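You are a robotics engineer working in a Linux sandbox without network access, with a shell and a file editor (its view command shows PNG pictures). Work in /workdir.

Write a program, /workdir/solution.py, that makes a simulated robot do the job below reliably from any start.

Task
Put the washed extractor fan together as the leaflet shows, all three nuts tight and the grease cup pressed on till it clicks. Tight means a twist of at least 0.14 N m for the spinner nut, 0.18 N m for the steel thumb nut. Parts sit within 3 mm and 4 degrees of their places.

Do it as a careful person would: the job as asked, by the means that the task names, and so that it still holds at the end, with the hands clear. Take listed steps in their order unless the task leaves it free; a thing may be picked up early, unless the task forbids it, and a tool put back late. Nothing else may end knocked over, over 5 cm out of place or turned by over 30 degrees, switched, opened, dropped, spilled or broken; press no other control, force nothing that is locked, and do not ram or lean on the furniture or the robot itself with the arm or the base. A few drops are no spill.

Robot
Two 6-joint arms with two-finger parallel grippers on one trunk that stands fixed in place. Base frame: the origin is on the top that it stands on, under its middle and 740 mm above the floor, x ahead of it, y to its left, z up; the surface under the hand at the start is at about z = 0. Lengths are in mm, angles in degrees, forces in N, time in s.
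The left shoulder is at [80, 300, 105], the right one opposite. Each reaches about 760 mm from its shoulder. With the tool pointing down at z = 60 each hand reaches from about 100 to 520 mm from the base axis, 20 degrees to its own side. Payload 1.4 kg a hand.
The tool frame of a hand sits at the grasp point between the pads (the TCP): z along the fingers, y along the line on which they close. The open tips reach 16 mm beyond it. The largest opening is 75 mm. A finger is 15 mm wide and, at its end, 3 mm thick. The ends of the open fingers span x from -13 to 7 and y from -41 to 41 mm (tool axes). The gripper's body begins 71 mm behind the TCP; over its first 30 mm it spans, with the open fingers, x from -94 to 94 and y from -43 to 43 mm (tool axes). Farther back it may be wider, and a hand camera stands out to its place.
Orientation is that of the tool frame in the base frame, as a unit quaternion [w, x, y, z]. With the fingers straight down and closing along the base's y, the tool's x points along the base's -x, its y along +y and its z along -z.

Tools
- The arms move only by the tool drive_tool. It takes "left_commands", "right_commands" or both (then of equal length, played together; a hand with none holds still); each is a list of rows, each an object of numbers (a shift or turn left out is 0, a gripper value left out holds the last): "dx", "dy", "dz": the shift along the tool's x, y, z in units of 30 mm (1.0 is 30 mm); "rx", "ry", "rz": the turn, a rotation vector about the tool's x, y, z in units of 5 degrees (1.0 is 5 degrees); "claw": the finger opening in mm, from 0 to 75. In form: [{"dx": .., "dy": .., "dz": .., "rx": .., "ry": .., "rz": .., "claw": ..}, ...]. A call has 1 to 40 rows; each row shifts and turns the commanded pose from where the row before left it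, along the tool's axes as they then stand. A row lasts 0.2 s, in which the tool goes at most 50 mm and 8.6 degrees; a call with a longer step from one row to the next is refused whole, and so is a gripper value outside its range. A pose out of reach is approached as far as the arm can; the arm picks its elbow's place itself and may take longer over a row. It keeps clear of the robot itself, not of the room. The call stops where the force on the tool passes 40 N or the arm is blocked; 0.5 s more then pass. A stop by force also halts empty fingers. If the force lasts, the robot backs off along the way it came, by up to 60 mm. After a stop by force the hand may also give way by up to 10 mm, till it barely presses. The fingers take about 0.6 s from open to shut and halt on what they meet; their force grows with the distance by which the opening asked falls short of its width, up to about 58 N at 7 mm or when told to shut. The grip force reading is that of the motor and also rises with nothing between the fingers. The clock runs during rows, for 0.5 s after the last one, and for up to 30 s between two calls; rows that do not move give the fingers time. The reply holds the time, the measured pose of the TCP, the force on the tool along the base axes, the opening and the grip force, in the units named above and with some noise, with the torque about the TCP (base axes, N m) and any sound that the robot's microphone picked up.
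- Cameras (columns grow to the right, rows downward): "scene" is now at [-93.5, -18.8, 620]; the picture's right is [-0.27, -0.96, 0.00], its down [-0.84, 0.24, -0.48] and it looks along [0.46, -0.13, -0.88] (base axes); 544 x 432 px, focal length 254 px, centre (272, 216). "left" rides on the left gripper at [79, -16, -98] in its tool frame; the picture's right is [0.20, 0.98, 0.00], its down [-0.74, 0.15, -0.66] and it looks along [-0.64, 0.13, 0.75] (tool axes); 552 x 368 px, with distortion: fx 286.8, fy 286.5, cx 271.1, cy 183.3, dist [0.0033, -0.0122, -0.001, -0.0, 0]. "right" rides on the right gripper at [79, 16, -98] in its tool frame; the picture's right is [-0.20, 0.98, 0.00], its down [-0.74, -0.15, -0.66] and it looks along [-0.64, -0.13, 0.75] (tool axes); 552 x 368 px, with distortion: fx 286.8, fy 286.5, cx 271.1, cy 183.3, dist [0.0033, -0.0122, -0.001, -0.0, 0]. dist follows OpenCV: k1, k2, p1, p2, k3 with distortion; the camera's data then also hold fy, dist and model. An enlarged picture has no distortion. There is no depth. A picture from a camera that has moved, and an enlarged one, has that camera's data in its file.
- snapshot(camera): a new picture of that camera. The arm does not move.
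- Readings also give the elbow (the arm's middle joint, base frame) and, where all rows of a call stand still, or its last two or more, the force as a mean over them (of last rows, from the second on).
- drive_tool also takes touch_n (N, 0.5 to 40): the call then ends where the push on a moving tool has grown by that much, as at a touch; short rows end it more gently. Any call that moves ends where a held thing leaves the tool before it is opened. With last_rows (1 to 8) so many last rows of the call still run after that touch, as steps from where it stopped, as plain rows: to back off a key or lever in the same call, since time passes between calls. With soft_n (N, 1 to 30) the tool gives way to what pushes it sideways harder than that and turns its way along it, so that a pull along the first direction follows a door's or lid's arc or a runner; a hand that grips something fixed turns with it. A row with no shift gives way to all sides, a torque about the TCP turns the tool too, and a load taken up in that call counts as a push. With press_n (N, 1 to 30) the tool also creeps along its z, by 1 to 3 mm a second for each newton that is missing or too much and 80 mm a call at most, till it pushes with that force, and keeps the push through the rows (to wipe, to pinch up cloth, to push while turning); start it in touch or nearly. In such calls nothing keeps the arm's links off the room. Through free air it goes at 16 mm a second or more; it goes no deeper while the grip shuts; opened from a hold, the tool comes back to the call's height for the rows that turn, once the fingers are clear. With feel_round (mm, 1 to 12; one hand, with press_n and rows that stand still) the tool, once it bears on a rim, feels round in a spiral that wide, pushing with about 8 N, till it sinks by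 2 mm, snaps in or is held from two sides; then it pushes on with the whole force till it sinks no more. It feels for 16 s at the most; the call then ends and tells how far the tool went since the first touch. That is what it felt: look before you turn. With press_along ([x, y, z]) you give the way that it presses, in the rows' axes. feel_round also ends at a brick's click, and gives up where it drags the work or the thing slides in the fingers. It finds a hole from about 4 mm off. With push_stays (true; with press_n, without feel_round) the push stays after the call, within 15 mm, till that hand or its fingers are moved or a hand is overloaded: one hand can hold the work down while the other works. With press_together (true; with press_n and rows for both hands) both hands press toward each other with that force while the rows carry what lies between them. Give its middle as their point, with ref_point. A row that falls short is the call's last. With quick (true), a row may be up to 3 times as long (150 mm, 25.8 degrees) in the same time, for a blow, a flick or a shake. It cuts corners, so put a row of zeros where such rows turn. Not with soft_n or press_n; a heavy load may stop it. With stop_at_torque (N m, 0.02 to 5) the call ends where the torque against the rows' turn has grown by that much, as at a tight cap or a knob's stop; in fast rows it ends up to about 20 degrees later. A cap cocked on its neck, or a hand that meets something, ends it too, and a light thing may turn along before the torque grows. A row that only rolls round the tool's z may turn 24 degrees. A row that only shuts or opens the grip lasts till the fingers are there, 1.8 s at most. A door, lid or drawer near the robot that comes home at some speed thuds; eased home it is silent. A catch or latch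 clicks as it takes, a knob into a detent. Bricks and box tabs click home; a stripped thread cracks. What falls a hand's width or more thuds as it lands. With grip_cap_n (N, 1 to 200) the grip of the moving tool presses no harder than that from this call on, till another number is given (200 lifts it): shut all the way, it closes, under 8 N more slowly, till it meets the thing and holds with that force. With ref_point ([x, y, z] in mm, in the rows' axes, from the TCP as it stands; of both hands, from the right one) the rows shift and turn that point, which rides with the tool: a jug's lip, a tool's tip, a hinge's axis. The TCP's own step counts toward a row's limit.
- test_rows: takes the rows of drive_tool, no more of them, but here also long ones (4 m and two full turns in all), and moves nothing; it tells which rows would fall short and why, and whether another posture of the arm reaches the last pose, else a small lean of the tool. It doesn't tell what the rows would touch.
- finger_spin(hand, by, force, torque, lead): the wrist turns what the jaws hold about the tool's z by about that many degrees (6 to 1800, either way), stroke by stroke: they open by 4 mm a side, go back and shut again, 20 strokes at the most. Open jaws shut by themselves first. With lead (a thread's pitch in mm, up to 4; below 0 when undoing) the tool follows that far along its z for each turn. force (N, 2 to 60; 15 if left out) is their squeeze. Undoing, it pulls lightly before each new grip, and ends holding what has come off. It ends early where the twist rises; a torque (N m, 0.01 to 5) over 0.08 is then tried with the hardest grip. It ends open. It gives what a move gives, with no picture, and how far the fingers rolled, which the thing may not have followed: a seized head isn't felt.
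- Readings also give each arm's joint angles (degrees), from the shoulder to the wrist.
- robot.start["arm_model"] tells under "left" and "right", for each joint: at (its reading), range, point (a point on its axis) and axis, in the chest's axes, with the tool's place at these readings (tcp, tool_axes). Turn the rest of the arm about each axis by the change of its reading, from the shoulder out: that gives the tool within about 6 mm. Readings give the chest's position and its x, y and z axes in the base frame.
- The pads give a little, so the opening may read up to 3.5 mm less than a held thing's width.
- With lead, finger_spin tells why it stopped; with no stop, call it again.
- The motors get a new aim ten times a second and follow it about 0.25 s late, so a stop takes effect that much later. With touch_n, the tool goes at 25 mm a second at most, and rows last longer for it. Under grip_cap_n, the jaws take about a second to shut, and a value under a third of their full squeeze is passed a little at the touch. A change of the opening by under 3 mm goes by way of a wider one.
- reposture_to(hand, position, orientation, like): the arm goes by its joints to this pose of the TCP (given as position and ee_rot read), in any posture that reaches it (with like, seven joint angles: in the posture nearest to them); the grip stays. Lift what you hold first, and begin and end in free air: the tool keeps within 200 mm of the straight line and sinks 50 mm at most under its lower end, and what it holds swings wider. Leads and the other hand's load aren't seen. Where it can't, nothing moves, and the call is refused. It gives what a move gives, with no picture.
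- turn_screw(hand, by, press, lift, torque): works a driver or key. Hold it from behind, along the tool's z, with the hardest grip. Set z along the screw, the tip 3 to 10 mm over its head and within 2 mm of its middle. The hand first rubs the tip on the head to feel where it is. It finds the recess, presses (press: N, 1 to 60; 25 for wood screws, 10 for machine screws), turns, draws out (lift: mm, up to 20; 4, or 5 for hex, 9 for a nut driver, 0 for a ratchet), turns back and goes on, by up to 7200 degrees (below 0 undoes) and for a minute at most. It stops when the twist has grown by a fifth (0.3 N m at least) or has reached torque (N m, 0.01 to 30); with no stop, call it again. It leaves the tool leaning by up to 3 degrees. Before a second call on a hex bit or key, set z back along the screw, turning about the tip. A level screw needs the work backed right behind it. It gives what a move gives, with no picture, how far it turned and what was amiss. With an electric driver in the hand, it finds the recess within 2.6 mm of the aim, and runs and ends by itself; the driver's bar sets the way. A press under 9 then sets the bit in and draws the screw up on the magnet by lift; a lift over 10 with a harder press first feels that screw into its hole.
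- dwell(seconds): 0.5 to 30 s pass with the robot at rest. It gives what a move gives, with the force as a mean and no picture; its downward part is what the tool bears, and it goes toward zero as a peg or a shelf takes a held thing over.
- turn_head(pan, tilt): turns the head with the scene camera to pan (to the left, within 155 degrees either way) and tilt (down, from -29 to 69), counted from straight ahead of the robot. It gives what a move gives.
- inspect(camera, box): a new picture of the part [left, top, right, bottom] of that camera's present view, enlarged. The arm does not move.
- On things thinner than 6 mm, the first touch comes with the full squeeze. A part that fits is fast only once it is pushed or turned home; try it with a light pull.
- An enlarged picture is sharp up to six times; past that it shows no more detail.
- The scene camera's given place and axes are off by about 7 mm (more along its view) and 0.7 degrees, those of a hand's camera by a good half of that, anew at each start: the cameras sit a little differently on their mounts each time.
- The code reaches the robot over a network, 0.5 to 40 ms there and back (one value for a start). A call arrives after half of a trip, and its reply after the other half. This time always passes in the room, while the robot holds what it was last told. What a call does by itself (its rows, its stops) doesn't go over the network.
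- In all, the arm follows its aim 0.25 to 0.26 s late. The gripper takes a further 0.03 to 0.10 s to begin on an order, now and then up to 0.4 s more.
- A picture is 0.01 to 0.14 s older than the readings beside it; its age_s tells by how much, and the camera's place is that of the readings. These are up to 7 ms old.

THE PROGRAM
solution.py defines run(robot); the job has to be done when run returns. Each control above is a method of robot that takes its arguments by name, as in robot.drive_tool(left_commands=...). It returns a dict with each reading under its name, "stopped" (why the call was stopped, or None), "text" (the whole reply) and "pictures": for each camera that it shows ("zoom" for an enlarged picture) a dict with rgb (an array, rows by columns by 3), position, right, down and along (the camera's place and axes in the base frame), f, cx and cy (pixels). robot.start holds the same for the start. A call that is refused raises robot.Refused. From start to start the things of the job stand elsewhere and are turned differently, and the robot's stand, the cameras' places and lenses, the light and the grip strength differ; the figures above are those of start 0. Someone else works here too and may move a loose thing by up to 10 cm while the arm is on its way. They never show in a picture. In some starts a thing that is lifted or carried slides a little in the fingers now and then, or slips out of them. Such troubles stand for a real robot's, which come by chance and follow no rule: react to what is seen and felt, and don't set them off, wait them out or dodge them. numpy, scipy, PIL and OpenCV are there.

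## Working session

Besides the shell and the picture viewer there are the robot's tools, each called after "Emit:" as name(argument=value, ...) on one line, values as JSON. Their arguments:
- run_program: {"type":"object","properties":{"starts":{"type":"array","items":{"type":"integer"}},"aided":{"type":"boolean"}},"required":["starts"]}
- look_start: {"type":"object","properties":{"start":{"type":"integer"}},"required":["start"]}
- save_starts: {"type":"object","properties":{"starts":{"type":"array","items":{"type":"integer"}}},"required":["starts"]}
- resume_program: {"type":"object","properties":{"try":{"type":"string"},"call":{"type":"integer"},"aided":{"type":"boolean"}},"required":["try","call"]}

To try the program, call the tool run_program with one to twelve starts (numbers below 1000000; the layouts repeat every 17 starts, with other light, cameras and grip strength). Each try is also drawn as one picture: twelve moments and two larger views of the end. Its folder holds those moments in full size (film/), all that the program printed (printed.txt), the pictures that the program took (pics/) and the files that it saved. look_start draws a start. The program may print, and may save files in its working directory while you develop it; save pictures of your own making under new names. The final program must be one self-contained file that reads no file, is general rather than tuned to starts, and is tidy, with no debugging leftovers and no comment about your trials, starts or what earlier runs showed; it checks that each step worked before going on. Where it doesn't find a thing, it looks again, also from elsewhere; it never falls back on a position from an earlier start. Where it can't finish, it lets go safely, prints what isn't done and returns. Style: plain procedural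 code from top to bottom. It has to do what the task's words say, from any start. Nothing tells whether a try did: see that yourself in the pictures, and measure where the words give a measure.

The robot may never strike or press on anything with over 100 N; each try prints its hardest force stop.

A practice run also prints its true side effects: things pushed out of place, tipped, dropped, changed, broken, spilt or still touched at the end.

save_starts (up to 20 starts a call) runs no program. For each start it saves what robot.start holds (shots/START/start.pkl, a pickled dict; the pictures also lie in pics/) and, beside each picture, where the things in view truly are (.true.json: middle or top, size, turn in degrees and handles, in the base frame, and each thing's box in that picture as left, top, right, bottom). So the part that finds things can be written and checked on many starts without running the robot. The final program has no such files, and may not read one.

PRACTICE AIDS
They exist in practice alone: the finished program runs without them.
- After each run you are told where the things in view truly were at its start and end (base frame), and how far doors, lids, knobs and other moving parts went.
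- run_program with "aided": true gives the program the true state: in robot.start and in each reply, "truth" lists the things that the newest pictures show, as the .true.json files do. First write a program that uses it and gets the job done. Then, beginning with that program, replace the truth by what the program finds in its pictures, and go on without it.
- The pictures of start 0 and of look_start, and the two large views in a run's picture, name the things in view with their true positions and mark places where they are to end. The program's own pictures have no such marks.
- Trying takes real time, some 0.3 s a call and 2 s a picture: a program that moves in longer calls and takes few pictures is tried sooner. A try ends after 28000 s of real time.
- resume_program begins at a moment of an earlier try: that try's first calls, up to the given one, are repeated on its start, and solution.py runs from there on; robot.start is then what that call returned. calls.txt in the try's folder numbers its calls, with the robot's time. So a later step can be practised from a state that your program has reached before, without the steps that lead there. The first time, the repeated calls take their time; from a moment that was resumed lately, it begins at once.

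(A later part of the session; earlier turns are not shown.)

Emit:
run_program(starts=[200,201,202,203,204,205,206,207,208,209,210,211])

```text
start 200: the program ran to its end; ended at 1149 s after 923 calls; force stops 0; side effects: none; picture: runs/042_start200/film.png
truly, at the start (base frame, mm): fan motor plate middle [344.0, -179.0, 68.0], turned -90.0 degrees; shaft spacer middle [175.0, -329.0, 10.0], turned 173.0 degrees; fan wheel middle [273.0, 39.0, 24.0], turned -90.0 degrees; fan cowl middle [440.0, 261.0, 51.0], turned -103.0 degrees; wire guard middle [402.0, -479.0, 18.0], turned -90.0 degrees; spinner nut middle [182.0, -602.0, 18.0], turned -73.0 degrees; steel thumb nut middle [126.0, -453.0, 8.0], turned -7.0 degrees; grease cup middle [194.0, -71.0, 24.0], turned -79.0 degrees; blue prep board middle [344.0, -179.0, 4.0], turned -90.0 degrees; fan leaflet middle [629.0, -132.0, 133.0], turned -90.0 degrees
truly, at the end (base frame, mm): fan motor plate middle [344.0, -179.0, 68.0], turned -90.0 degrees; fan wheel middle [341.0, -182.0, 70.0], turned -124.0 degrees; fan cowl middle [345.0, -178.0, 65.0], turned 164.0 degrees; wire guard middle [344.0, -178.0, 120.0], turned -91.0 degrees; spinner nut middle [344.0, -179.0, 97.0], turned -19.0 degrees; steel thumb nut middle [344.0, -80.0, 123.0], turned 88.0 degrees; steel thumb nut middle [343.0, -278.0, 123.0], turned -80.0 degrees; grease cup middle [344.0, -178.0, 131.0], turned -140.0 degrees
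Fitted: spacer.
Fitted: wheel.
Fitted: spinner.
Fitted: cowl.
Fitted: guard.
Fitted: thumb 1.
Fitted: thumb 2.
Fitted: cup.
The fan is put together.

start 201: the program ran to its end; ended at 1101 s after 912 calls; force stops 0; side effects: none; picture: runs/042_start201/film.png
truly, at the start (base frame, mm): fan motor plate middle [300.0, -198.0, 68.0], turned 159.0 degrees; shaft spacer middle [120.0, -532.0, 5.0], turned -36.0 degrees; fan wheel middle [188.0, 68.0, 24.0], turned 63.0 degrees; fan cowl middle [488.0, 188.0, 52.0], turned -110.0 degrees; wire guard middle [400.0, -593.0, 18.0], turned -97.0 degrees; spinner nut middle [261.0, -518.0, 18.0], turned 4.0 degrees; steel thumb nut middle [494.0, -426.0, 16.0], turned 57.0 degrees; steel thumb nut middle [142.0, -451.0, 8.0], turned 17.0 degrees; grease cup middle [481.0, 38.0, 24.0], turned 92.0 degrees; blue prep board middle [338.0, -188.0, 4.0], turned -90.0 degrees
truly, at the end (base frame, mm): fan motor plate middle [300.0, -198.0, 68.0], turned 159.0 degrees; fan wheel middle [304.0, -198.0, 70.0], turned 9.0 degrees; fan cowl middle [301.0, -198.0, 65.0], turned 169.0 degrees; wire guard middle [301.0, -197.0, 120.0], turned -21.0 degrees; spinner nut middle [300.0, -198.0, 97.0], turned 43.0 degrees; steel thumb nut middle [392.0, -233.0, 123.0], turned 27.0 degrees; steel thumb nut middle [207.0, -163.0, 123.0], turned 80.0 degrees; grease cup middle [301.0, -197.0, 131.0], turned 41.0 degrees
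Fitted: spacer.
Fitted: wheel.
Fitted: spinner.
Fitted: cowl.
Fitted: guard.
Fitted: thumb 1.
Fitted: thumb 2.
Fitted: cup.
The fan is put together.

start 202: the program ran to its end; ended at 1257 s after 1032 calls; force stops 0; side effects: none; picture: runs/042_start202/film.png
truly, at the start (base frame, mm): fan motor plate middle [338.0, 112.0, 68.0], turned -90.0 degrees; shaft spacer middle [143.0, 98.0, 5.0], turned -7.0 degrees; fan wheel middle [280.0, 327.0, 24.0], turned -90.0 degrees; fan cowl middle [499.0, 488.0, 52.0], turned -94.0 degrees; wire guard middle [382.0, -271.0, 18.0], turned -72.0 degrees; spinner nut middle [414.0, -61.0, 18.0], turned 13.0 degrees; steel thumb nut middle [169.0, -229.0, 11.0], turned 155.0 degrees; steel thumb nut middle [161.0, 42.0, 11.0], turned 90.0 degrees; grease cup middle [451.0, 320.0, 24.0], turned 174.0 degrees; blue prep board middle [338.0, 112.0, 4.0], turned -90.0 degrees; fan leaflet middle [614.0, 102.0, 133.0], turned -90.0 degrees
truly, at the end (base frame, mm): fan motor plate middle [338.0, 112.0, 68.0], turned -90.0 degrees; fan wheel middle [336.0, 109.0, 70.0], turned -114.0 degrees; fan cowl middle [339.0, 111.0, 65.0], turned -154.0 degrees; wire guard middle [339.0, 112.0, 120.0], turned -90.0 degrees; spinner nut middle [338.0, 112.0, 97.0], turned 2.0 degrees; steel thumb nut middle [338.0, 211.0, 123.0], turned -97.0 degrees; steel thumb nut middle [338.0, 13.0, 123.0], turned 164.0 degrees; grease cup middle [339.0, 112.0, 131.0], turned 153.0 degrees
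Fitted: spacer.
Mishap: the wheel is not where it was.
Fitted: wheel.
Fitted: spinner.
Fitted: cowl.
Fitted: guard.
Fitted: thumb 1.
Fitted: thumb 2.
Fitted: cup.
The fan is put together.

start 203: the program ran to its end; ended at 1122 s after 918 calls; force stops 0; side effects: none; picture: runs/042_start203/film.png
truly, at the start (base frame, mm): fan motor plate middle [359.0, 126.0, 68.0], turned -73.0 degrees; shaft spacer middle [182.0, 258.0, 13.0], turned -76.0 degrees; fan wheel middle [205.0, 440.0, 24.0], turned 143.0 degrees; fan cowl middle [450.0, 499.0, 53.0], turned 28.0 degrees; wire guard middle [396.0, -157.0, 18.0], turned -90.0 degrees; spinner nut middle [227.0, -158.0, 18.0], turned -166.0 degrees; steel thumb nut middle [177.0, 84.0, 16.0], turned -135.0 degrees; steel thumb nut middle [269.0, -267.0, 16.0], turned -118.0 degrees; grease cup middle [386.0, 309.0, 24.0], turned -88.0 degrees; blue prep board middle [335.0, 143.0, 4.0], turned -90.0 degrees; fan leaflet middle [622.0, 98.0, 133.0], turned -89.0 degrees
truly, at the end (base frame, mm): fan motor plate middle [359.0, 126.0, 68.0], turned -73.0 degrees; fan wheel middle [363.0, 129.0, 70.0], turned 52.0 degrees; fan cowl middle [360.0, 126.0, 65.0], turned -34.0 degrees; wire guard middle [360.0, 126.0, 120.0], turned -72.0 degrees; spinner nut middle [359.0, 126.0, 97.0], turned -98.0 degrees; steel thumb nut middle [389.0, 31.0, 123.0], turned -141.0 degrees; steel thumb nut middle [330.0, 220.0, 123.0], turned -21.0 degrees; grease cup middle [360.0, 126.0, 131.0], turned -90.0 degrees
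Fitted: spacer.
Fitted: wheel.
Fitted: spinner.
Fitted: cowl.
Fitted: guard.
Fitted: thumb 1.
Fitted: thumb 2.
Fitted: cup.
The fan is put together.

start 204: the program ran to its end; ended at 1082 s after 877 calls; force stops 0; side effects: none; picture: runs/042_start204/film.png
truly, at the start (base frame, mm): fan motor plate middle [253.0, -139.0, 68.0], turned 16.0 degrees; shaft spacer middle [96.0, -488.0, 5.0], turned 136.0 degrees; fan wheel middle [180.0, 127.0, 24.0], turned 88.0 degrees; fan cowl middle [434.0, 204.0, 53.0], turned -112.0 degrees; wire guard middle [348.0, -438.0, 18.0], turned -90.0 degrees; spinner nut middle [176.0, -495.0, 18.0], turned 157.0 degrees; steel thumb nut middle [10.0, -494.0, 8.0], turned 10.0 degrees; steel thumb nut middle [230.0, -523.0, 16.0], turned 17.0 degrees; grease cup middle [250.0, 250.0, 24.0], turned -53.0 degrees; fan leaflet middle [573.0, -193.0, 133.0], turned -88.0 degrees; blue prep board middle [288.0, -138.0, 4.0], turned -90.0 degrees
truly, at the end (base frame, mm): fan motor plate middle [253.0, -139.0, 68.0], turned 16.0 degrees; fan wheel middle [256.0, -136.0, 70.0], turned 47.0 degrees; fan cowl middle [253.0, -139.0, 65.0], turned -169.0 degrees; wire guard middle [253.0, -138.0, 120.0], turned 15.0 degrees; steel thumb nut middle [157.0, -165.0, 123.0], turned 70.0 degrees; steel thumb nut middle [348.0, -112.0, 123.0], turned 25.0 degrees; grease cup middle [253.0, -138.0, 131.0], turned -129.0 degrees
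Fitted: spacer.
Fitted: wheel.
Fitted: spinner.
Fitted: cowl.
Fitted: guard.
Fitted: thumb 1.
Fitted: thumb 2.
Fitted: cup.
The fan is put together.

start 205: the program ran to its end; ended at 1130 s after 900 calls; force stops 0; side effects: none; picture: runs/042_start205/film.png
truly, at the start (base frame, mm): fan motor plate middle [236.0, 86.0, 68.0], turned 125.0 degrees; shaft spacer middle [489.0, -44.0, 13.0], turned 13.0 degrees; fan wheel middle [295.0, 505.0, 24.0], turned 171.0 degrees; fan cowl middle [478.0, 481.0, 53.0], turned 1.0 degrees; wire guard middle [389.0, -281.0, 18.0], turned -2.0 degrees; spinner nut middle [430.0, 7.0, 18.0], turned 13.0 degrees; steel thumb nut middle [120.0, -179.0, 8.0], turned 39.0 degrees; steel thumb nut middle [248.0, -319.0, 16.0], turned -80.0 degrees; grease cup middle [427.0, 274.0, 24.0], turned 91.0 degrees; blue prep board middle [338.0, 112.0, 4.0], turned -90.0 degrees; fan leaflet middle [627.0, 129.0, 133.0], turned -92.0 degrees
truly, at the end (base frame, mm): fan motor plate middle [236.0, 86.0, 68.0], turned 125.0 degrees; fan wheel middle [238.0, 91.0, 70.0], turned 80.0 degrees; fan cowl middle [237.0, 86.0, 65.0], turned -63.0 degrees; wire guard middle [236.0, 85.0, 120.0], turned 125.0 degrees; steel thumb nut middle [179.0, 167.0, 123.0], turned -26.0 degrees; steel thumb nut middle [293.0, 5.0, 123.0], turned -41.0 degrees; grease cup middle [236.0, 85.0, 131.0], turned 96.0 degrees
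Fitted: spacer.
Fitted: wheel.
Fitted: spinner.
Fitted: cowl.
Fitted: guard.
Mishap: the left arm fell short.
Fitted: thumb 1.
Fitted: thumb 2.
Fitted: cup.
The fan is put together.

start 206: the program ran to its end; ended at 1169 s after 941 calls; force stops 0; side effects: none; picture: runs/042_start206/film.png
truly, at the start (base frame, mm): fan motor plate middle [404.0, 163.0, 68.0], turned -85.0 degrees; shaft spacer middle [122.0, 81.0, 5.0], turned 44.0 degrees; fan wheel middle [184.0, 443.0, 24.0], turned -108.0 degrees; fan cowl middle [429.0, 615.0, 53.0], turned 16.0 degrees; wire guard middle [441.0, -166.0, 18.0], turned -122.0 degrees; spinner nut middle [198.0, 138.0, 18.0], turned 155.0 degrees; steel thumb nut middle [211.0, -217.0, 16.0], turned 11.0 degrees; steel thumb nut middle [209.0, -63.0, 16.0], turned 135.0 degrees; grease cup middle [442.0, 366.0, 24.0], turned 165.0 degrees; blue prep board middle [338.0, 212.0, 4.0], turned -90.0 degrees; orange t-shirt middle [284.0, -642.0, 10.0], its own corners (two of the hem, then the upper outer ends) [[492.0, -809.0, 2.0], [489.0, -501.0, 14.0], [261.0, -527.0, 12.0], [259.0, -774.0, 4.0]], the middle of its top edge [83.0, -627.0, 13.0], 63% lying open
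truly, at the end (base frame, mm): fan motor plate middle [404.0, 163.0, 68.0], turned -85.0 degrees; fan wheel middle [400.0, 163.0, 70.0], turned -169.0 degrees; fan cowl middle [405.0, 163.0, 65.0], turned -49.0 degrees; wire guard middle [405.0, 163.0, 120.0], turned -85.0 degrees; spinner nut middle [404.0, 163.0, 97.0], turned -160.0 degrees; steel thumb nut middle [396.0, 262.0, 123.0], turned 52.0 degrees; steel thumb nut middle [412.0, 65.0, 123.0], turned 135.0 degrees; grease cup middle [405.0, 163.0, 131.0], turned 150.0 degrees
Fitted: spacer.
Mishap: the wheel is not where it was.
Fitted: wheel.
Fitted: spinner.
Fitted: cowl.
Mishap: stopped in row 15 (right hand): the held thing left the tool; the commanded pose is now the measured one.
Fitted: guard.
Fitted: thumb 1.
Fitted: thumb 2.
Fitted: cup.
The fan is put together.

start 207: the program ran to its end; ended at 1084 s after 849 calls; force stops 0; side effects: none; picture: runs/042_start207/film.png
truly, at the start (base frame, mm): fan motor plate middle [225.0, 101.0, 66.0], turned 167.0 degrees; shaft spacer middle [390.0, 174.0, 13.0], turned -90.0 degrees; fan wheel middle [226.0, 335.0, 24.0], turned 81.0 degrees; fan cowl middle [325.0, 524.0, 53.0], turned -167.0 degrees; wire guard middle [445.0, -262.0, 18.0], turned -59.0 degrees; spinner nut middle [200.0, -133.0, 18.0], turned 29.0 degrees; steel thumb nut middle [416.0, 60.0, 16.0], turned 43.0 degrees; steel thumb nut middle [124.0, -160.0, 8.0], turned 88.0 degrees; grease cup middle [496.0, 370.0, 24.0], turned -80.0 degrees; blue prep board middle [338.0, 112.0, 4.0], turned -90.0 degrees; fan leaflet middle [623.0, 112.0, 133.0], turned -90.0 degrees
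truly, at the end (base frame, mm): fan motor plate middle [224.0, 102.0, 66.0], turned 167.0 degrees; shaft spacer middle [224.0, 101.0, 47.0], turned -44.0 degrees; fan wheel middle [226.0, 105.0, 68.0], turned 59.0 degrees; fan cowl middle [223.0, 101.0, 62.0], turned 110.0 degrees; wire guard middle [222.0, 102.0, 118.0], turned -14.0 degrees; steel thumb nut middle [126.0, 124.0, 117.0], turned -79.0 degrees; steel thumb nut middle [318.0, 79.0, 124.0], turned 148.0 degrees; grease cup middle [221.0, 102.0, 129.0], turned -92.0 degrees
Fitted: spacer.
Fitted: wheel.
Fitted: spinner.
Fitted: cowl.
Fitted: guard.
Fitted: thumb 1.
Fitted: thumb 2.
Fitted: cup.
The fan is put together.

start 208: the program ran to its end; ended at 1121 s after 888 calls; force stops 0; side effects: none; picture: runs/042_start208/film.png
truly, at the start (base frame, mm): fan motor plate middle [348.0, 58.0, 68.0], turned -90.0 degrees; shaft spacer middle [141.0, 12.0, 5.0], turned -167.0 degrees; fan wheel middle [226.0, 293.0, 24.0], turned 69.0 degrees; fan cowl middle [474.0, 492.0, 50.0], turned 143.0 degrees; wire guard middle [489.0, -267.0, 18.0], turned 172.0 degrees; spinner nut middle [158.0, -200.0, 10.0], turned 18.0 degrees; steel thumb nut middle [193.0, -33.0, 16.0], turned 163.0 degrees; steel thumb nut middle [219.0, -103.0, 16.0], turned -13.0 degrees; grease cup middle [457.0, 232.0, 24.0], turned -95.0 degrees; blue prep board middle [348.0, 58.0, 4.0], turned -90.0 degrees; fan leaflet middle [627.0, 59.0, 133.0], turned -90.0 degrees
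truly, at the end (base frame, mm): fan motor plate middle [348.0, 59.0, 68.0], turned -90.0 degrees; fan wheel middle [353.0, 56.0, 70.0], turned -20.0 degrees; fan cowl middle [349.0, 58.0, 65.0], turned 83.0 degrees; wire guard middle [348.0, 58.0, 120.0], turned -90.0 degrees; spinner nut middle [348.0, 59.0, 97.0], turned 67.0 degrees; steel thumb nut middle [348.0, -40.0, 123.0], turned 52.0 degrees; steel thumb nut middle [349.0, 158.0, 123.0], turned 8.0 degrees; grease cup middle [348.0, 58.0, 131.0], turned -95.0 degrees
Fitted: spacer.
Fitted: wheel.
Fitted: spinner.
Fitted: cowl.
Fitted: guard.
Fitted: thumb 1.
Fitted: thumb 2.
Fitted: cup.
The fan is put together.

start 209: the program ran to its end; ended at 1172 s after 1009 calls; force stops 0; side effects: none; picture: runs/042_start209/film.png
truly, at the start (base frame, mm): fan motor plate middle [302.0, 271.0, 68.0], turned 92.0 degrees; shaft spacer middle [168.0, 225.0, 13.0], turned -55.0 degrees; fan wheel middle [174.0, 512.0, 24.0], turned 54.0 degrees; fan cowl middle [458.0, 616.0, 53.0], turned 119.0 degrees; wire guard middle [419.0, -95.0, 18.0], turned 90.0 degrees; spinner nut middle [439.0, 225.0, 18.0], turned 17.0 degrees; steel thumb nut middle [288.0, -157.0, 16.0], turned -94.0 degrees; steel thumb nut middle [173.0, 96.0, 16.0], turned -120.0 degrees; grease cup middle [332.0, 444.0, 24.0], turned -161.0 degrees; blue prep board middle [322.0, 255.0, 4.0], turned -87.0 degrees; fan leaflet middle [623.0, 227.0, 133.0], turned -88.0 degrees; orange t-shirt middle [284.0, -642.0, 10.0], its own corners (two of the hem, then the upper outer ends) [[492.0, -809.0, 2.0], [489.0, -501.0, 14.0], [261.0, -527.0, 12.0], [259.0, -774.0, 4.0]], the middle of its top edge [83.0,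 -627.0, 13.0], 63% lying open
truly, at the end (base frame, mm): fan motor plate middle [302.0, 271.0, 68.0], turned 92.0 degrees; fan wheel middle [306.0, 268.0, 70.0], turned -18.0 degrees; fan cowl middle [303.0, 270.0, 65.0], turned 69.0 degrees; wire guard middle [302.0, 269.0, 120.0], turned 92.0 degrees; spinner nut middle [302.0, 271.0, 97.0], turned -21.0 degrees; steel thumb nut middle [299.0, 370.0, 123.0], turned -49.0 degrees; steel thumb nut middle [305.0, 172.0, 123.0], turned -107.0 degrees; grease cup middle [302.0, 269.0, 131.0], turned -160.0 degrees; blue prep board middle [322.0, 255.0, 4.0], turned -87.0 degrees
Fitted: spacer.
Fitted: wheel.
Fitted: spinner.
Fitted: cowl.
Fitted: guard.
Mishap: the thumb 1 does not go on.
Fitted: thumb 1.
Fitted: thumb 2.
Fitted: cup.
The fan is put together.

start 210: the program ran to its end; ended at 1114 s after 913 calls; force stops 0; side effects: none; picture: runs/042_start210/film.png
truly, at the start (base frame, mm): fan motor plate middle [338.0, -188.0, 68.0], turned -90.0 degrees; shaft spacer middle [483.0, -275.0, 13.0], turned 25.0 degrees; fan wheel middle [360.0, 30.0, 24.0], turned -21.0 degrees; fan cowl middle [466.0, 248.0, 50.0], turned -141.0 degrees; wire guard middle [389.0, -540.0, 18.0], turned 104.0 degrees; spinner nut middle [194.0, -334.0, 18.0], turned 174.0 degrees; steel thumb nut middle [291.0, -374.0, 16.0], turned -60.0 degrees; steel thumb nut middle [66.0, -473.0, 8.0], turned 12.0 degrees; grease cup middle [182.0, -125.0, 24.0], turned -53.0 degrees; blue prep board middle [338.0, -188.0, 4.0], turned -90.0 degrees; fan leaflet middle [628.0, -170.0, 133.0], turned -92.0 degrees
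truly, at the end (base frame, mm): fan motor plate middle [338.0, -188.0, 68.0], turned -90.0 degrees; fan wheel middle [341.0, -191.0, 70.0], turned -42.0 degrees; fan cowl middle [339.0, -188.0, 65.0], turned 128.0 degrees; wire guard middle [338.0, -186.0, 120.0], turned 90.0 degrees; spinner nut middle [338.0, -188.0, 97.0], turned 123.0 degrees; steel thumb nut middle [338.0, -287.0, 123.0], turned -98.0 degrees; steel thumb nut middle [338.0, -89.0, 123.0], turned 29.0 degrees; grease cup middle [338.0, -186.0, 131.0], turned -104.0 degrees
Fitted: spacer.
Fitted: wheel.
Fitted: spinner.
Fitted: cowl.
Fitted: guard.
Fitted: thumb 1.
Fitted: thumb 2.
Fitted: cup.
The fan is put together.

start 211: the program ran to its end; ended at 1111 s after 878 calls; force stops 0; side effects: none; picture: runs/042_start211/film.png
truly, at the start (base frame, mm): fan motor plate middle [369.0, 79.0, 68.0], turned -5.0 degrees; shaft spacer middle [172.0, -20.0, 13.0], turned 112.0 degrees; fan wheel middle [217.0, 318.0, 24.0], turned -35.0 degrees; fan cowl middle [440.0, 505.0, 52.0], turned -91.0 degrees; wire guard middle [433.0, -267.0, 18.0], turned -80.0 degrees; spinner nut middle [420.0, -102.0, 18.0], turned -75.0 degrees; steel thumb nut middle [163.0, 83.0, 16.0], turned 19.0 degrees; steel thumb nut middle [279.0, -241.0, 16.0], turned -38.0 degrees; grease cup middle [442.0, 344.0, 24.0], turned -157.0 degrees; blue prep board middle [321.0, 109.0, 4.0], turned -90.0 degrees; fan leaflet middle [627.0, 123.0, 133.0], turned -87.0 degrees
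truly, at the end (base frame, mm): fan motor plate middle [369.0, 79.0, 68.0], turned -5.0 degrees; fan wheel middle [372.0, 77.0, 70.0], turned -27.0 degrees; fan cowl middle [369.0, 79.0, 65.0], turned -146.0 degrees; wire guard middle [369.0, 79.0, 120.0], turned -5.0 degrees; spinner nut middle [369.0, 79.0, 97.0], turned -60.0 degrees; steel thumb nut middle [468.0, 71.0, 123.0], turned 32.0 degrees; steel thumb nut middle [270.0, 87.0, 123.0], turned -16.0 degrees; grease cup middle [369.0, 79.0, 131.0], turned -172.0 degrees
Fitted: spacer.
Fitted: wheel.
Fitted: spinner.
Fitted: cowl.
Fitted: guard.
Fitted: thumb 1.
Fitted: thumb 2.
Fitted: cup.
The fan is put together.
```

View /workdir/runs/042_start206/film.png

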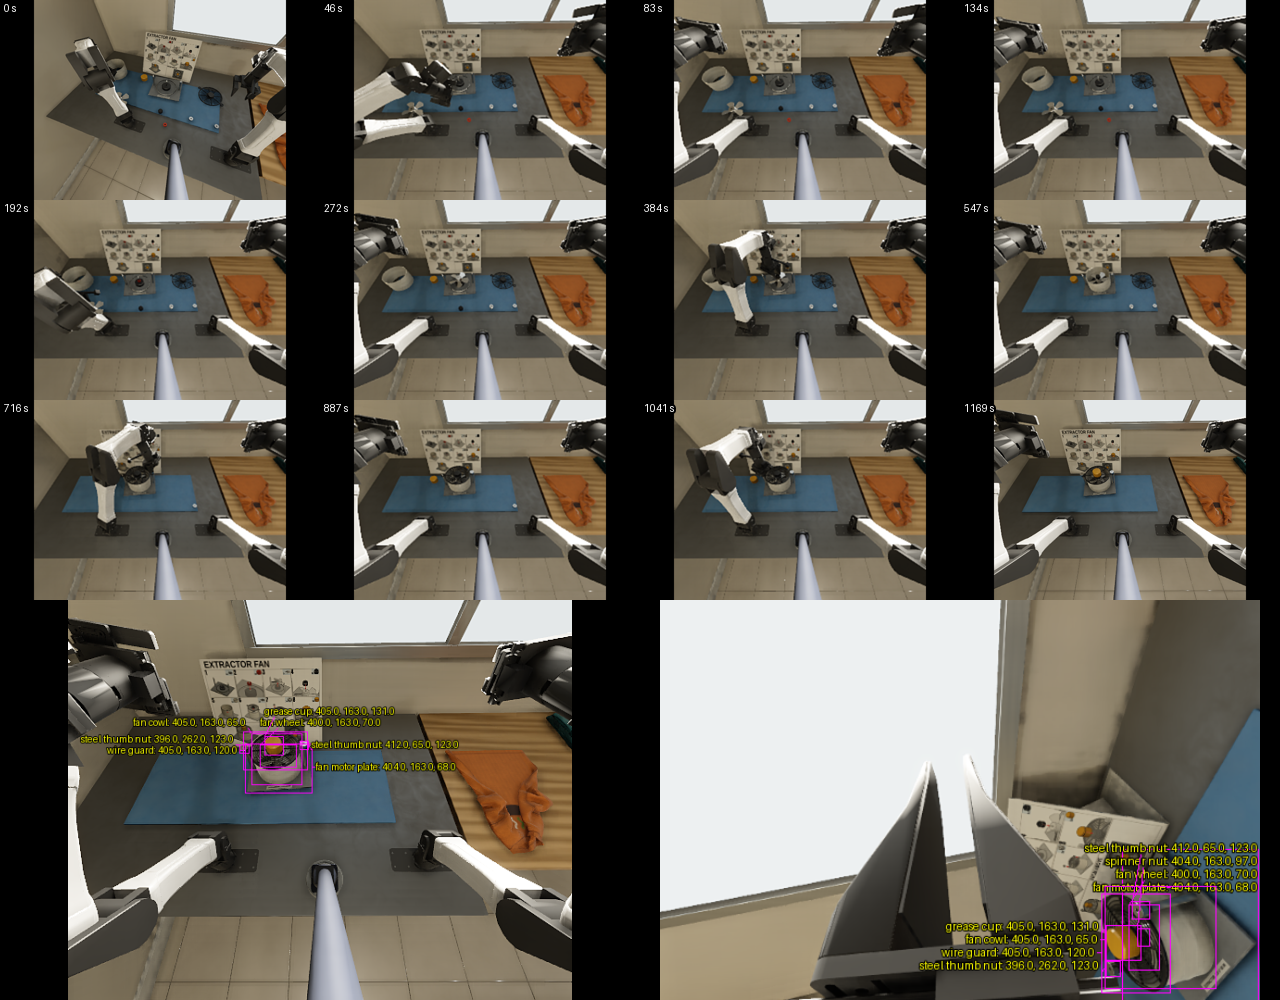

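```bash
cd /workdir; sed -n 700,1100p solution.py
```

```text
def settle(hand, T, points=(FINGER_TIP,), within=0.6, tries=12):
    """Corrects the aim till these points of the tool are where pose T has them.

    The last bit is left to the shoulder, for the height, and to the wrist, which have the finest steps."""
    where = lambda pose_: apply(pose_, points) * [1, 1, 0.4]
    for count in range(tries):
        q, now = joints_now(hand), tool_now(hand)
        miss, askew = where(T) - where(now), norm(turn_of(inv(now) @ T)) > 1.0 + 0.08 * count
        if norm(miss).max() < within * (1 + count / 20) and not askew:
            break
        lack = joints_for(hand, T) - q
        if askew or norm(miss).max() > 3.5:
            lack *= abs(lack) > 0.12
        else:
            J = np.stack([(where(true_tool(hand, q + e)) - where(now)).ravel() for e in np.diag([0, 1, 0, 1, 1, 1])], 1)
            lack = np.linalg.solve(J.T @ J + 0.3 * np.eye(6), J.T @ miss.ravel())
            lack *= abs(lack) * abs(J).max(0) > 0.35 * within
        way, lead = np.sign(lack), lead_of(hand)
        lean_on(hand, np.clip(np.where(way, way * np.maximum(way * lead, 0.6 * dead_band(hand)) + 0.85 * lack, 0.3 * lead), -3, 3))


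def dip(hand, depth):
    """Lowers the hand by the shoulder alone, which at the studs' height moves it straight down."""
    reach = norm((S['read'][hand + '_position'] - arm_base(hand))[:2]) - 20
    lean_on(hand, np.eye(6)[1] * (dead_band(hand) + np.degrees(depth / reach)), pace=2.5)


def set_claw(hand, width, force=200):
    drive(hand, [], claw=width, rest=1, grip_cap_n=force)


def park(hand):
    if not S['parked'][hand]:
        follow(hand, route(hand, READY) + [PARKED[hand]], 40)
        S['parked'][hand] = True


def wake(hand):
    park(OTHER[hand])
    if S['parked'][hand]:
        S['parked'][hand] = False
        follow(hand, [READY], 40, spin=12)


# ---------------------------------------------------------------- keeping clear of things

HAND_BODY = np.vstack([grid(np.linspace(-94, 94, 11), np.linspace(-43, 43, 5), (-71,)),
                       grid((-94, -45, 0, 50, 104), (-48, 0, 48), (-100, -135)), grid((-85, 0), (-40, 40), (-180, -230))])
# the open hand as the robot keeps it off itself: x, y, z, radius, and how far y follows the opening
HAND_BALLS = np.vstack([np.linspace(a, b, 5) * [1, side, 1, 1, side] for side in (1, -1) for a, b in (
    ((-3, 35, 8, 21, 0.5), (-3, 55, -66, 21, 0.5)), ((-81, 44, -64, 33, 0), (-16, 34, -46, 33, 0.15)))] + [(85, 0, -105, 32, 0)])


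def finger_points(width):
    slices = np.array(FINGER_SLICES, float)[::-1]
    points = []
    for z in (16, 8, -2, -11, -25, -40, -58):
        x0, x1, thick = (np.interp(z, slices[:, 3], slices[:, i]) for i in range(3))
        points += [(x, side * (width / 2 + y), z) for x in np.linspace(x0, x1, 2 + int((x1 - x0) / 14))
                   for y in (0, thick) for side in (1, -1)]
    return np.array(points)


def tube_gap(points, inner, outer, foot, top, x=0.0, y=0.0):
    radius = np.hypot(points[:, 0] - x, points[:, 1] - y)
    side, over = np.maximum(radius - outer, inner - radius), np.maximum(points[:, 2] - top, foot - points[:, 2])
    return np.hypot(np.maximum(side, 0), np.maximum(over, 0)) + np.minimum(np.maximum(side, over), 0)


def box_gap(points, low, high):
    out = np.maximum(np.array(low) - points, points - np.array(high))
    return norm(np.maximum(out, 0)) + np.minimum(out.max(1), 0)


def gap(points, skip=(), ground=True):
    """The least distance from these points to the things, the robot's feet, the table and the bounds of the work place."""
    gaps = [tube_gap(points, -9, 24, 0, 700), tube_gap(points, -9, 50, 0, 25)]
    gaps += [tube_gap(points - arm_base(hand), -9, 55, 0, 145) for hand in SIDE]
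    on_board = apply(inv(S['board']), points)
    gaps.append(-box_gap(on_board, (-600, -700, -900), (380, 690, 900)))
    if ground:
        gaps += [points[:, 2], box_gap(on_board, (-160, -450, -50), (160, 450, BOARD_TOP))]
    for name, T in S['at'].items():
        if name in skip:
            continue
        local = apply(inv(T), points)
        if name == 'leaflet':
            gaps.append(box_gap(local, (-210, -10, -400), (210, 300, 0)))
            continue
        if name == 'plate' and ground:
            gaps.append(box_gap(local, (-115, -100, 0), (115, 100, 12)))
        if norm(local[:, :2]).min() < shape_of(name)['radius'] + 60:
            gaps += [tube_gap(local, a, b, foot, top, x, y) for x, y, a, b, foot, top in cover(name)['veils']]
    return float(min(g.min() for g in gaps))


def self_gap(hand, q, width=None):
    """How far the hand is from where the arm would halt to keep off the trunk and the arms' feet and upper arms."""
    shoulder, elbow, wrist, _, tool = links(hand, q)
    arm = np.vstack([np.linspace(elbow[:3, 3], wrist[:3, 3], 6), np.linspace(wrist[:3, 3], apply(tool, [-44, 0, -90]), 4)])
    shut = 75 - (opening(hand) if width is None else width)
    points, gaps = apply(tool, HAND_BALLS[:, :3] - HAND_BALLS[:, 4:] * [0, shut, 0]), [norm(arm[:, :2]).min() - 72]
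    own, other = arm_base(hand), arm_base(OTHER[hand])
    for a, b, radius in ((own + [18, -80, 43], own + [18, 80, 43], 15), (shoulder[:3, 3], apply(shoulder, [-62, 0, UPPER_ARM]), 35),
                         (other + [18, -80, 43], other + [18, 80, 43], 19), (other + [20, 0, 60], other + [0, 0, 130], 45),
                         (0 * UP, 700 * UP, 15), (0 * UP, 36 * UP, 40)):
        along = np.clip((points - a) @ (b - a) / norm(b - a) ** 2, 0, 1)
        gaps.append((norm(points - a - along[:, None] * (b - a)) - HAND_BALLS[:, 3] - radius).min())
    return min(gaps)


def carried_points(hand, width=None):
    points = [HAND_BODY, finger_points(opening(hand) if width is None else width)]
    if S['held'][hand]:
        points.append(apply(S['grip'][hand], hull(S['held'][hand])))
    return np.vstack(points)


def raised(hand, T, rise):
    """The pose T lifted, leaning outward as far as the wrist needs for it, and drawn outward as far as the upper arm does."""
    outward, room = rz(heading(T[:3, 3] - arm_base(hand))), self_gap(hand, joints_for(hand, T))
    for least, away, lean in itertools.product((min(room - 1, 9), min(room - 4, 2)), range(0, int(rise) + 1, 8), range(0, 61, 3)):
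        lifted = pose(outward @ ry(-lean) @ outward.T @ T[:3, :3], T[:3, 3] + outward @ [away, 0, rise])
        q = joints_for(hand, lifted)
        if leeway(q) > 1.5 and self_gap(hand, q) > least:
            return lifted
    raise RuntimeError('the %s hand cannot rise here' % hand)


def lift(hand, rise, pace=6.0):
    T = tool_now(hand)
    follow(hand, [joints_for(hand, raised(hand, T, z)) for z in np.linspace(0, rise, int(rise / 5) + 2)[1:]], pace)


def ladder(hand, q, room):
    """The joints q, and those of ever higher poses over them, as far as there is room."""
    rungs = [q]
    for rise in (20, 40, 80, 120, 160, 200, 240, 280):
        try:
            T = raised(hand, true_tool(hand, q), rise)
        except RuntimeError:
            break
        if T[2, 3] > 380 or room(joints_for(hand, T)) < min(room(q) - 3, 8):
            break
        rungs.append(joints_for(hand, T))
    return rungs


def route(hand, goal):
    """The lowest way of the joints to goal on which the hand and its load keep clear of everything, if need be with a detour."""
    start, points = S['q'][hand], carried_points(hand)
    room = lambda q: min(gap(apply(true_tool(hand, q), points)), self_gap(hand, q) + 3)
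    up, down, at_ends = ladder(hand, start, room), ladder(hand, goal, room), min(room(start), room(goal))
    heights = sorted(itertools.product(range(len(up)), range(len(down))), key=sum)
    detours = [0] * len(heights) + list(S['chance'].normal(0, [6, 8, 14, 10, 5, 25], (1500, 6)) * np.linspace(0.8, 2.5, 1500)[:, None])
    best = (-1e9, None)
    for (i, j), detour in zip(itertools.cycle(heights), detours):
        via = (up[i] + down[j]) / 2 + detour
        if np.any(detour) and leeway(via) < 3:
            continue
        way = np.vstack([np.linspace(end, via, int(abs((end - via) / [2, 2, 2, 2, 5, 5]).max()) + 2) for end in (up[i], down[j])])
        least = 1e9
        for q in S['chance'].permutation(way):
            least = min(least, room(q))
            if least <= best[0]:
                break
        if least > best[0]:
            best = (least, up[1:i + 1] + [via] + down[j::-1])
        if best[0] > 16 or ((len(way) < 11 or np.any(detour)) and best[0] > min(at_ends - 2, 11)):
            return best[1]
    demand(best[0] > 6, 'no clear way for the %s arm' % hand)
    return best[1]


def travel(hand, goal):
    """Takes the arm through free air to the joints goal."""
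    wake(hand)
    follow(hand, route(hand, goal), 25.0 if S['held'][hand] else 40.0)
    set_aim(hand, aim_of(hand))


def hover(hand, T, rise, claw=None):
    """Takes the hand, opened so wide, to so far over pose T."""
    if claw is not None:
        set_claw(hand, claw)
    travel(hand, joints_for(hand, raised(hand, T, rise)))


# ---------------------------------------------------------------- calibration

ERROR_SPREAD = np.array([1, 0.7, 0.7, 3, 2, 2, 12, 10, 6, 0.8, 0.8, 0.01, 0.6, 0.6, 5, 0.25, 0.25, 0.25])


def in_view(hand, T, point):
    x, y, z = apply(inv(T @ S['mount'][hand]), point)
    return z > 50 and abs(x / z) < 0.45 and -0.45 < y / z < 0.05


def view_postures(hand, target, count):
    """Postures, as unlike each other as may be, from which the hand's camera sees a point."""
    chance, points, found = S['chance'], carried_points(hand, 75), []
    for _ in range(6000):
        swivel = heading(target - arm_base(hand)) + chance.uniform(-50, 50)
        place = arm_base(hand) + rz(swivel) @ [chance.uniform(170, 430), 0, chance.uniform(150, 240)]
        T = pose(rz(swivel) @ ry(-chance.uniform(0, 28)) @ rx(chance.uniform(-15, 15)) @ rz(chance.uniform(-100, 100)) @ DOWN, place)
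        over_board = abs(apply(inv(S['board']), place)[1]) < 450 and place[0] > 130
        if over_board and in_view(hand, T, target) and leeway(joints_for(hand, T)) > 3 and gap(apply(T, points)) > 40:
            found.append(joints_for(hand, T))
            if len(found) == 8 * count:
                break
    unlike = lambda a, b: norm((a - b) / [15, 12, 15, 10, 10, 45])
    chosen = found[:1]
    while len(chosen) < min(count, len(found)):
        chosen.append(max(found, key=lambda q: min(unlike(q, c) for c in chosen)))
    return sorted(chosen, key=lambda q: q[5])


def fit_mount(hand, pictures):
    """Finds how the camera sits on the hand from the fingers' outline."""
    M = inv(CAMERA_MOUNT[hand])
    guesses = []
    for depth in range(-12, 13, 3):
        score = sum(slide(p, finger_shape(hand, p['opening']), shift(z=depth) @ M, 55) for p in pictures)
        guesses.append((score.max(), [*(best_shift(score) * (118 + depth) / pictures[0]['f']), depth, 0, 0, 0]))
    layers = [(p, finger_shape(hand, p['opening']), lambda x: step(x) @ M) for p in pictures]
    x, marks = align(layers, [5, 5, 5, 0.35, 0.35, 0.35], 1.2, max(guesses)[1], rounds=9)
    demand(np.mean([mark[0] for mark in marks]) > 0.5, 'the %s fingers are not seen' % hand)
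    S['mount'][hand] = inv(step(x) @ M)


def fit_arm(hand, sights):
    """Finds the arm's errors from sights: (joints, true pose of the tool, the point that was looked at)."""
    def misses(errors):
        rows = []
        for q, T, point in sights:
            E = true_tool(hand, q, errors) @ inv(T)
            far = max(1, norm(T[:3, 3] - point) / 300)
            rows += [(apply(E, point) - point) / (0.6 * far), turn_of(E) / (0.14 * far)]
        return np.concatenate(rows + [errors / ERROR_SPREAD])

    errors = S['errors'][hand].copy()
    for turn in range(5):
        miss = misses(errors)
        J = np.stack([(misses(errors + 0.01 * e) - miss) * 100 for e in np.eye(len(errors))], 1)
        off = norm(miss[:-len(errors)].reshape(-1, 6)) / np.sqrt(6)
        weight = np.r_[np.repeat(1 / np.sqrt(1 + (off / 2) ** 2 * (turn > 0)), 6), np.ones(len(errors))]
        errors -= np.linalg.lstsq(J * weight[:, None], miss * weight, rcond=None)[0]
    S['errors'][hand] = errors
    return off


def calibrate(hand):
    """Looks at the plate from many postures to learn where the hand truly is."""
    survey()
    plate, views, finger_views = S['at']['plate'], [], []
    for k, q in enumerate(view_postures(hand, apply(plate, 40 * UP), 10)):
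        travel(hand, q)
        set_claw(hand, (75, 24, 75, 48)[k % 4])
        views.append((joints_now(hand), photo(hand, apply(plate, hull('plate')), 25)))
        if k < 6:
            picture = photo(hand, apply(tool_now(hand), grid((6,), (-50, 50), (20, -30))), 6)
            finger_views.append(dict(picture, opening=opening(hand), mask=np.zeros_like(picture['mask'])))
    demand(len(views) >= 4 and follow_plate() < 1.5, 'the %s hand got no steady view of the plate' % hand)
    fit_mount(hand, finger_views)
    sights, centre = [], np.array([0, 0, 60.0])
    for q, picture in views:
        M = inv(picture['pose']) @ plate
        M = pose(swing(apply(M, centre), apply(slid(picture, SHAPES['plate'], M, 45), centre))) @ M
        layers = [(picture, SHAPES['plate'], lambda x: M @ step(x))]
        x, marks = align(layers, [20, 20, 20, 5, 5, 5], 5, rounds=10)
        if marks[0][0] > 0.55:
            sights.append((q, plate @ inv(M @ step(x)) @ inv(S['mount'][hand]), apply(plate, [0, 0, 40])))
    if len(sights) < 4 or np.median(fit_arm(hand, sights)) > 2.5:
        S['errors'][hand] = np.zeros(18)
        raise RuntimeError('the %s arm could not be calibrated' % hand)
    S['calibration'][hand] = S['errors'][hand].copy()


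# ---------------------------------------------------------------- how a loose part may lie

FOOT = {'spacer': 12, 'wheel': 62, 'spinner': 15, 'cowl': 80, 'guard': 85, 'thumb': 8, 'cup': 27}  # radius it stands on
SMALL = ('spacer', 'spinner', 'thumb', 'cup')
# other ways to lie on flat ground: tilt, height of the middle
TIPPED = {'spacer': [(90, 12)], 'spinner': [(90, 15), (180, 10)],
          'thumb': [(46, 11.2), (90, 13), (180, 8)], 'cup': [(90, 27), (180, 16)]}
SLANTS = [UP] + [rz(turn) @ ry(tilt) @ UP for tilt in range(12, 73, 12) for turn in np.arange(0, 360, 720 / tilt)]
SPINS = {'wheel': range(0, 72, 4), 'guard': range(0, 180, 2)}


def ground_under(point, overhang=0.0):
    """The height of the flat ground under a point, or within so many mm of it."""
    x, y, _ = apply(inv(S['at']['plate']), point)
    if 'guard' in S['fitted'] and np.hypot(x, y) < 85:
        return S['at']['guard'][2, 3] + 4.3
    if max(abs(x) - 115, abs(y) - 100) < overhang:
        return S['at']['plate'][2, 3] + 12
    x, y, _ = apply(inv(S['board']), point)
    return BOARD_TOP if max(abs(x) - 160, abs(y) - 450) < overhang else 0.0


def ways_to_lie(name, point):
    """The axis, and the height of the middle, for each way in which a part can rest about here."""
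    half, foot, ground = shape_of(name)['height'] / 2, FOOT[kind(name)], ground_under(point, 0.6 * shape_of(name)['radius'])
    ways = [(UP, ground + half)]
    local = apply(inv(S['board']), point)[:2]
    beyond = abs(local) - [160, 450]
    for axis in (0, 1):
        if beyond[axis] > -4 and beyond.max() < foot + 6 and ground <= BOARD_TOP and kind(name) != 'thumb':
            drop = BOARD_TOP + 3 * (name == 'wheel')
            for span in {foot + max(beyond[axis] - back, 0) for back in (0, 6)}:
                slope = np.arcsin(drop / span)
                ways.append((UP * np.cos(slope) + S['board'][:3, axis] * np.sign(local[axis]) * np.sin(slope),
                             BOARD_TOP - (span - foot) * np.sin(slope) + half * np.cos(slope)))
    for tilt, height in TIPPED.get(kind(name), ()):
        turns = (0,) if tilt == 180 else range(0, 180 if name == 'spacer' else 360, 12)
        ways += [(rz(turn) @ ry(tilt) @ UP, ground + height) for turn in turns]
    return ways


def grounded(picture, name, T):
    """The pose T moved along the line of sight, where one camera is unsure, to the height at which a small part can rest so."""
    centre = middle(name, T)
    axis, height = max(ways_to_lie(name, centre), key=lambda way: way[0] @ T[:3, 2])
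    if kind(name) not in SMALL or tilt_of(T, axis) > 12 or abs(height - centre[2]) > 12:
        return T
    return shift(*at_height(picture, project(picture, centre), height) - centre) @ T


def covers(picture, name):
    return [(shape, place(None)) for _, shape, place in scenery(picture, [name])]


def covered(points, eye, name):
    """Which of these points are in or behind something other than the named part."""
    out = np.zeros(len(points), bool)
    for other, T in S['at'].items():
        local, origin = apply(inv(T), points), apply(inv(T), eye)
        if other == 'leaflet':
            x, y, _ = (local + (origin - local) * (local[:, 2:] / (local[:, 2:] - origin[2]))).T
            out |= (local[:, 2] < 0) & (abs(x) < 215) & (y < 302)
        elif other != name:
            label = [(x, -90, -9, 10, 12, 22) for x in range(-40, 41, 10)] * (other == 'plate')
            out |= hidden(cover(other)['veils'] + label, origin, local, 2)
    return out


def has_colour(picture, name, points):
    """Whether the picture shows enough of the part's colour round each of these points; a glossy top may look pale."""
    radius = min(shape_of(name)['radius'], 27)
    around = np.vstack([ring(0.55 * radius, 0, 12), ring(0.85 * radius, 0, 20)])
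    if not len(points):
        return np.zeros(0, bool)
    red, green, blue = sample(picture['rgb'], project(picture, points[:, None] + around)).T + 4.0
    reddish = red * blue > green * green
    if name == 'spacer':
        return ((red > 1.25 * green) & reddish).mean(0) > 0.35
    if name == 'cup':
        return ((red > 2 * blue) & ~reddish).mean(0) > 0.15
    return (red < (2 if kind(name) in SMALL else 3) * blue).mean(0) > 0.5


def plain(fit):
    """Whether a fit leaves no doubt."""
    found, share, proof, _ = fit
    return found > 0.8 and share > 0.4 and proof > 0.5 * share


def twin_there(picture, name, T):
    """Whether what shows at this pose is the other part of the same kind."""
    eye = picture['pose'][:3, 3]
    return any(norm(np.cross(middle(other, place) - eye, unit(middle(name, T) - eye))) < shape_of(name)['radius']
               for other, place in S['at'].items() if other != name and kind(other) == kind(name))


def likely(picture, name, fit):
    found, share, proof, T = fit
    return (found > 0.6 and share > 0.4 and proof > 0.05 and not twin_there(picture, name, T)
            and has_colour(picture, name, middle(name, T)[None])[0])


def sure(picture, name, fit):
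    return fit[2] > max(0.4 * fit[1], 0.25) and likely(picture, name, fit)


def round_edges(name):
    """What a part's shape has that does not change as it turns about its axis."""
    shape = shape_of(name)
    centred = {key: [edge for edge in shape[key] if edge[0] == 0] for key in ('circles', 'walls', 'solids')}
    return dict(shape, lines=(), veils=[], **centred)


def slid_over_table(picture, name, T, reach, rough=False):
    """How well a part matches a picture within reach mm of pose T, and the pose at which it does."""
    centre, shape = middle(name, T), round_edges(name) if rough else shape_of(name)
    per_mm = picture['f'] / max(apply(inv(picture['pose']), centre)[2], 60)
    blur = max(1.5, round(0.03 * rough * shape['radius'] * per_mm))
    score = slide(picture, shape, inv(picture['pose']) @ T, int(min(reach * per_mm, 110)) + 1, covers(picture, name),
                  blur, even=rough or kind(name) in SMALL)
    return score.max(), shift(*at_height(picture, project(picture, centre) + best_shift(score), centre[2]) - centre) @ T
```

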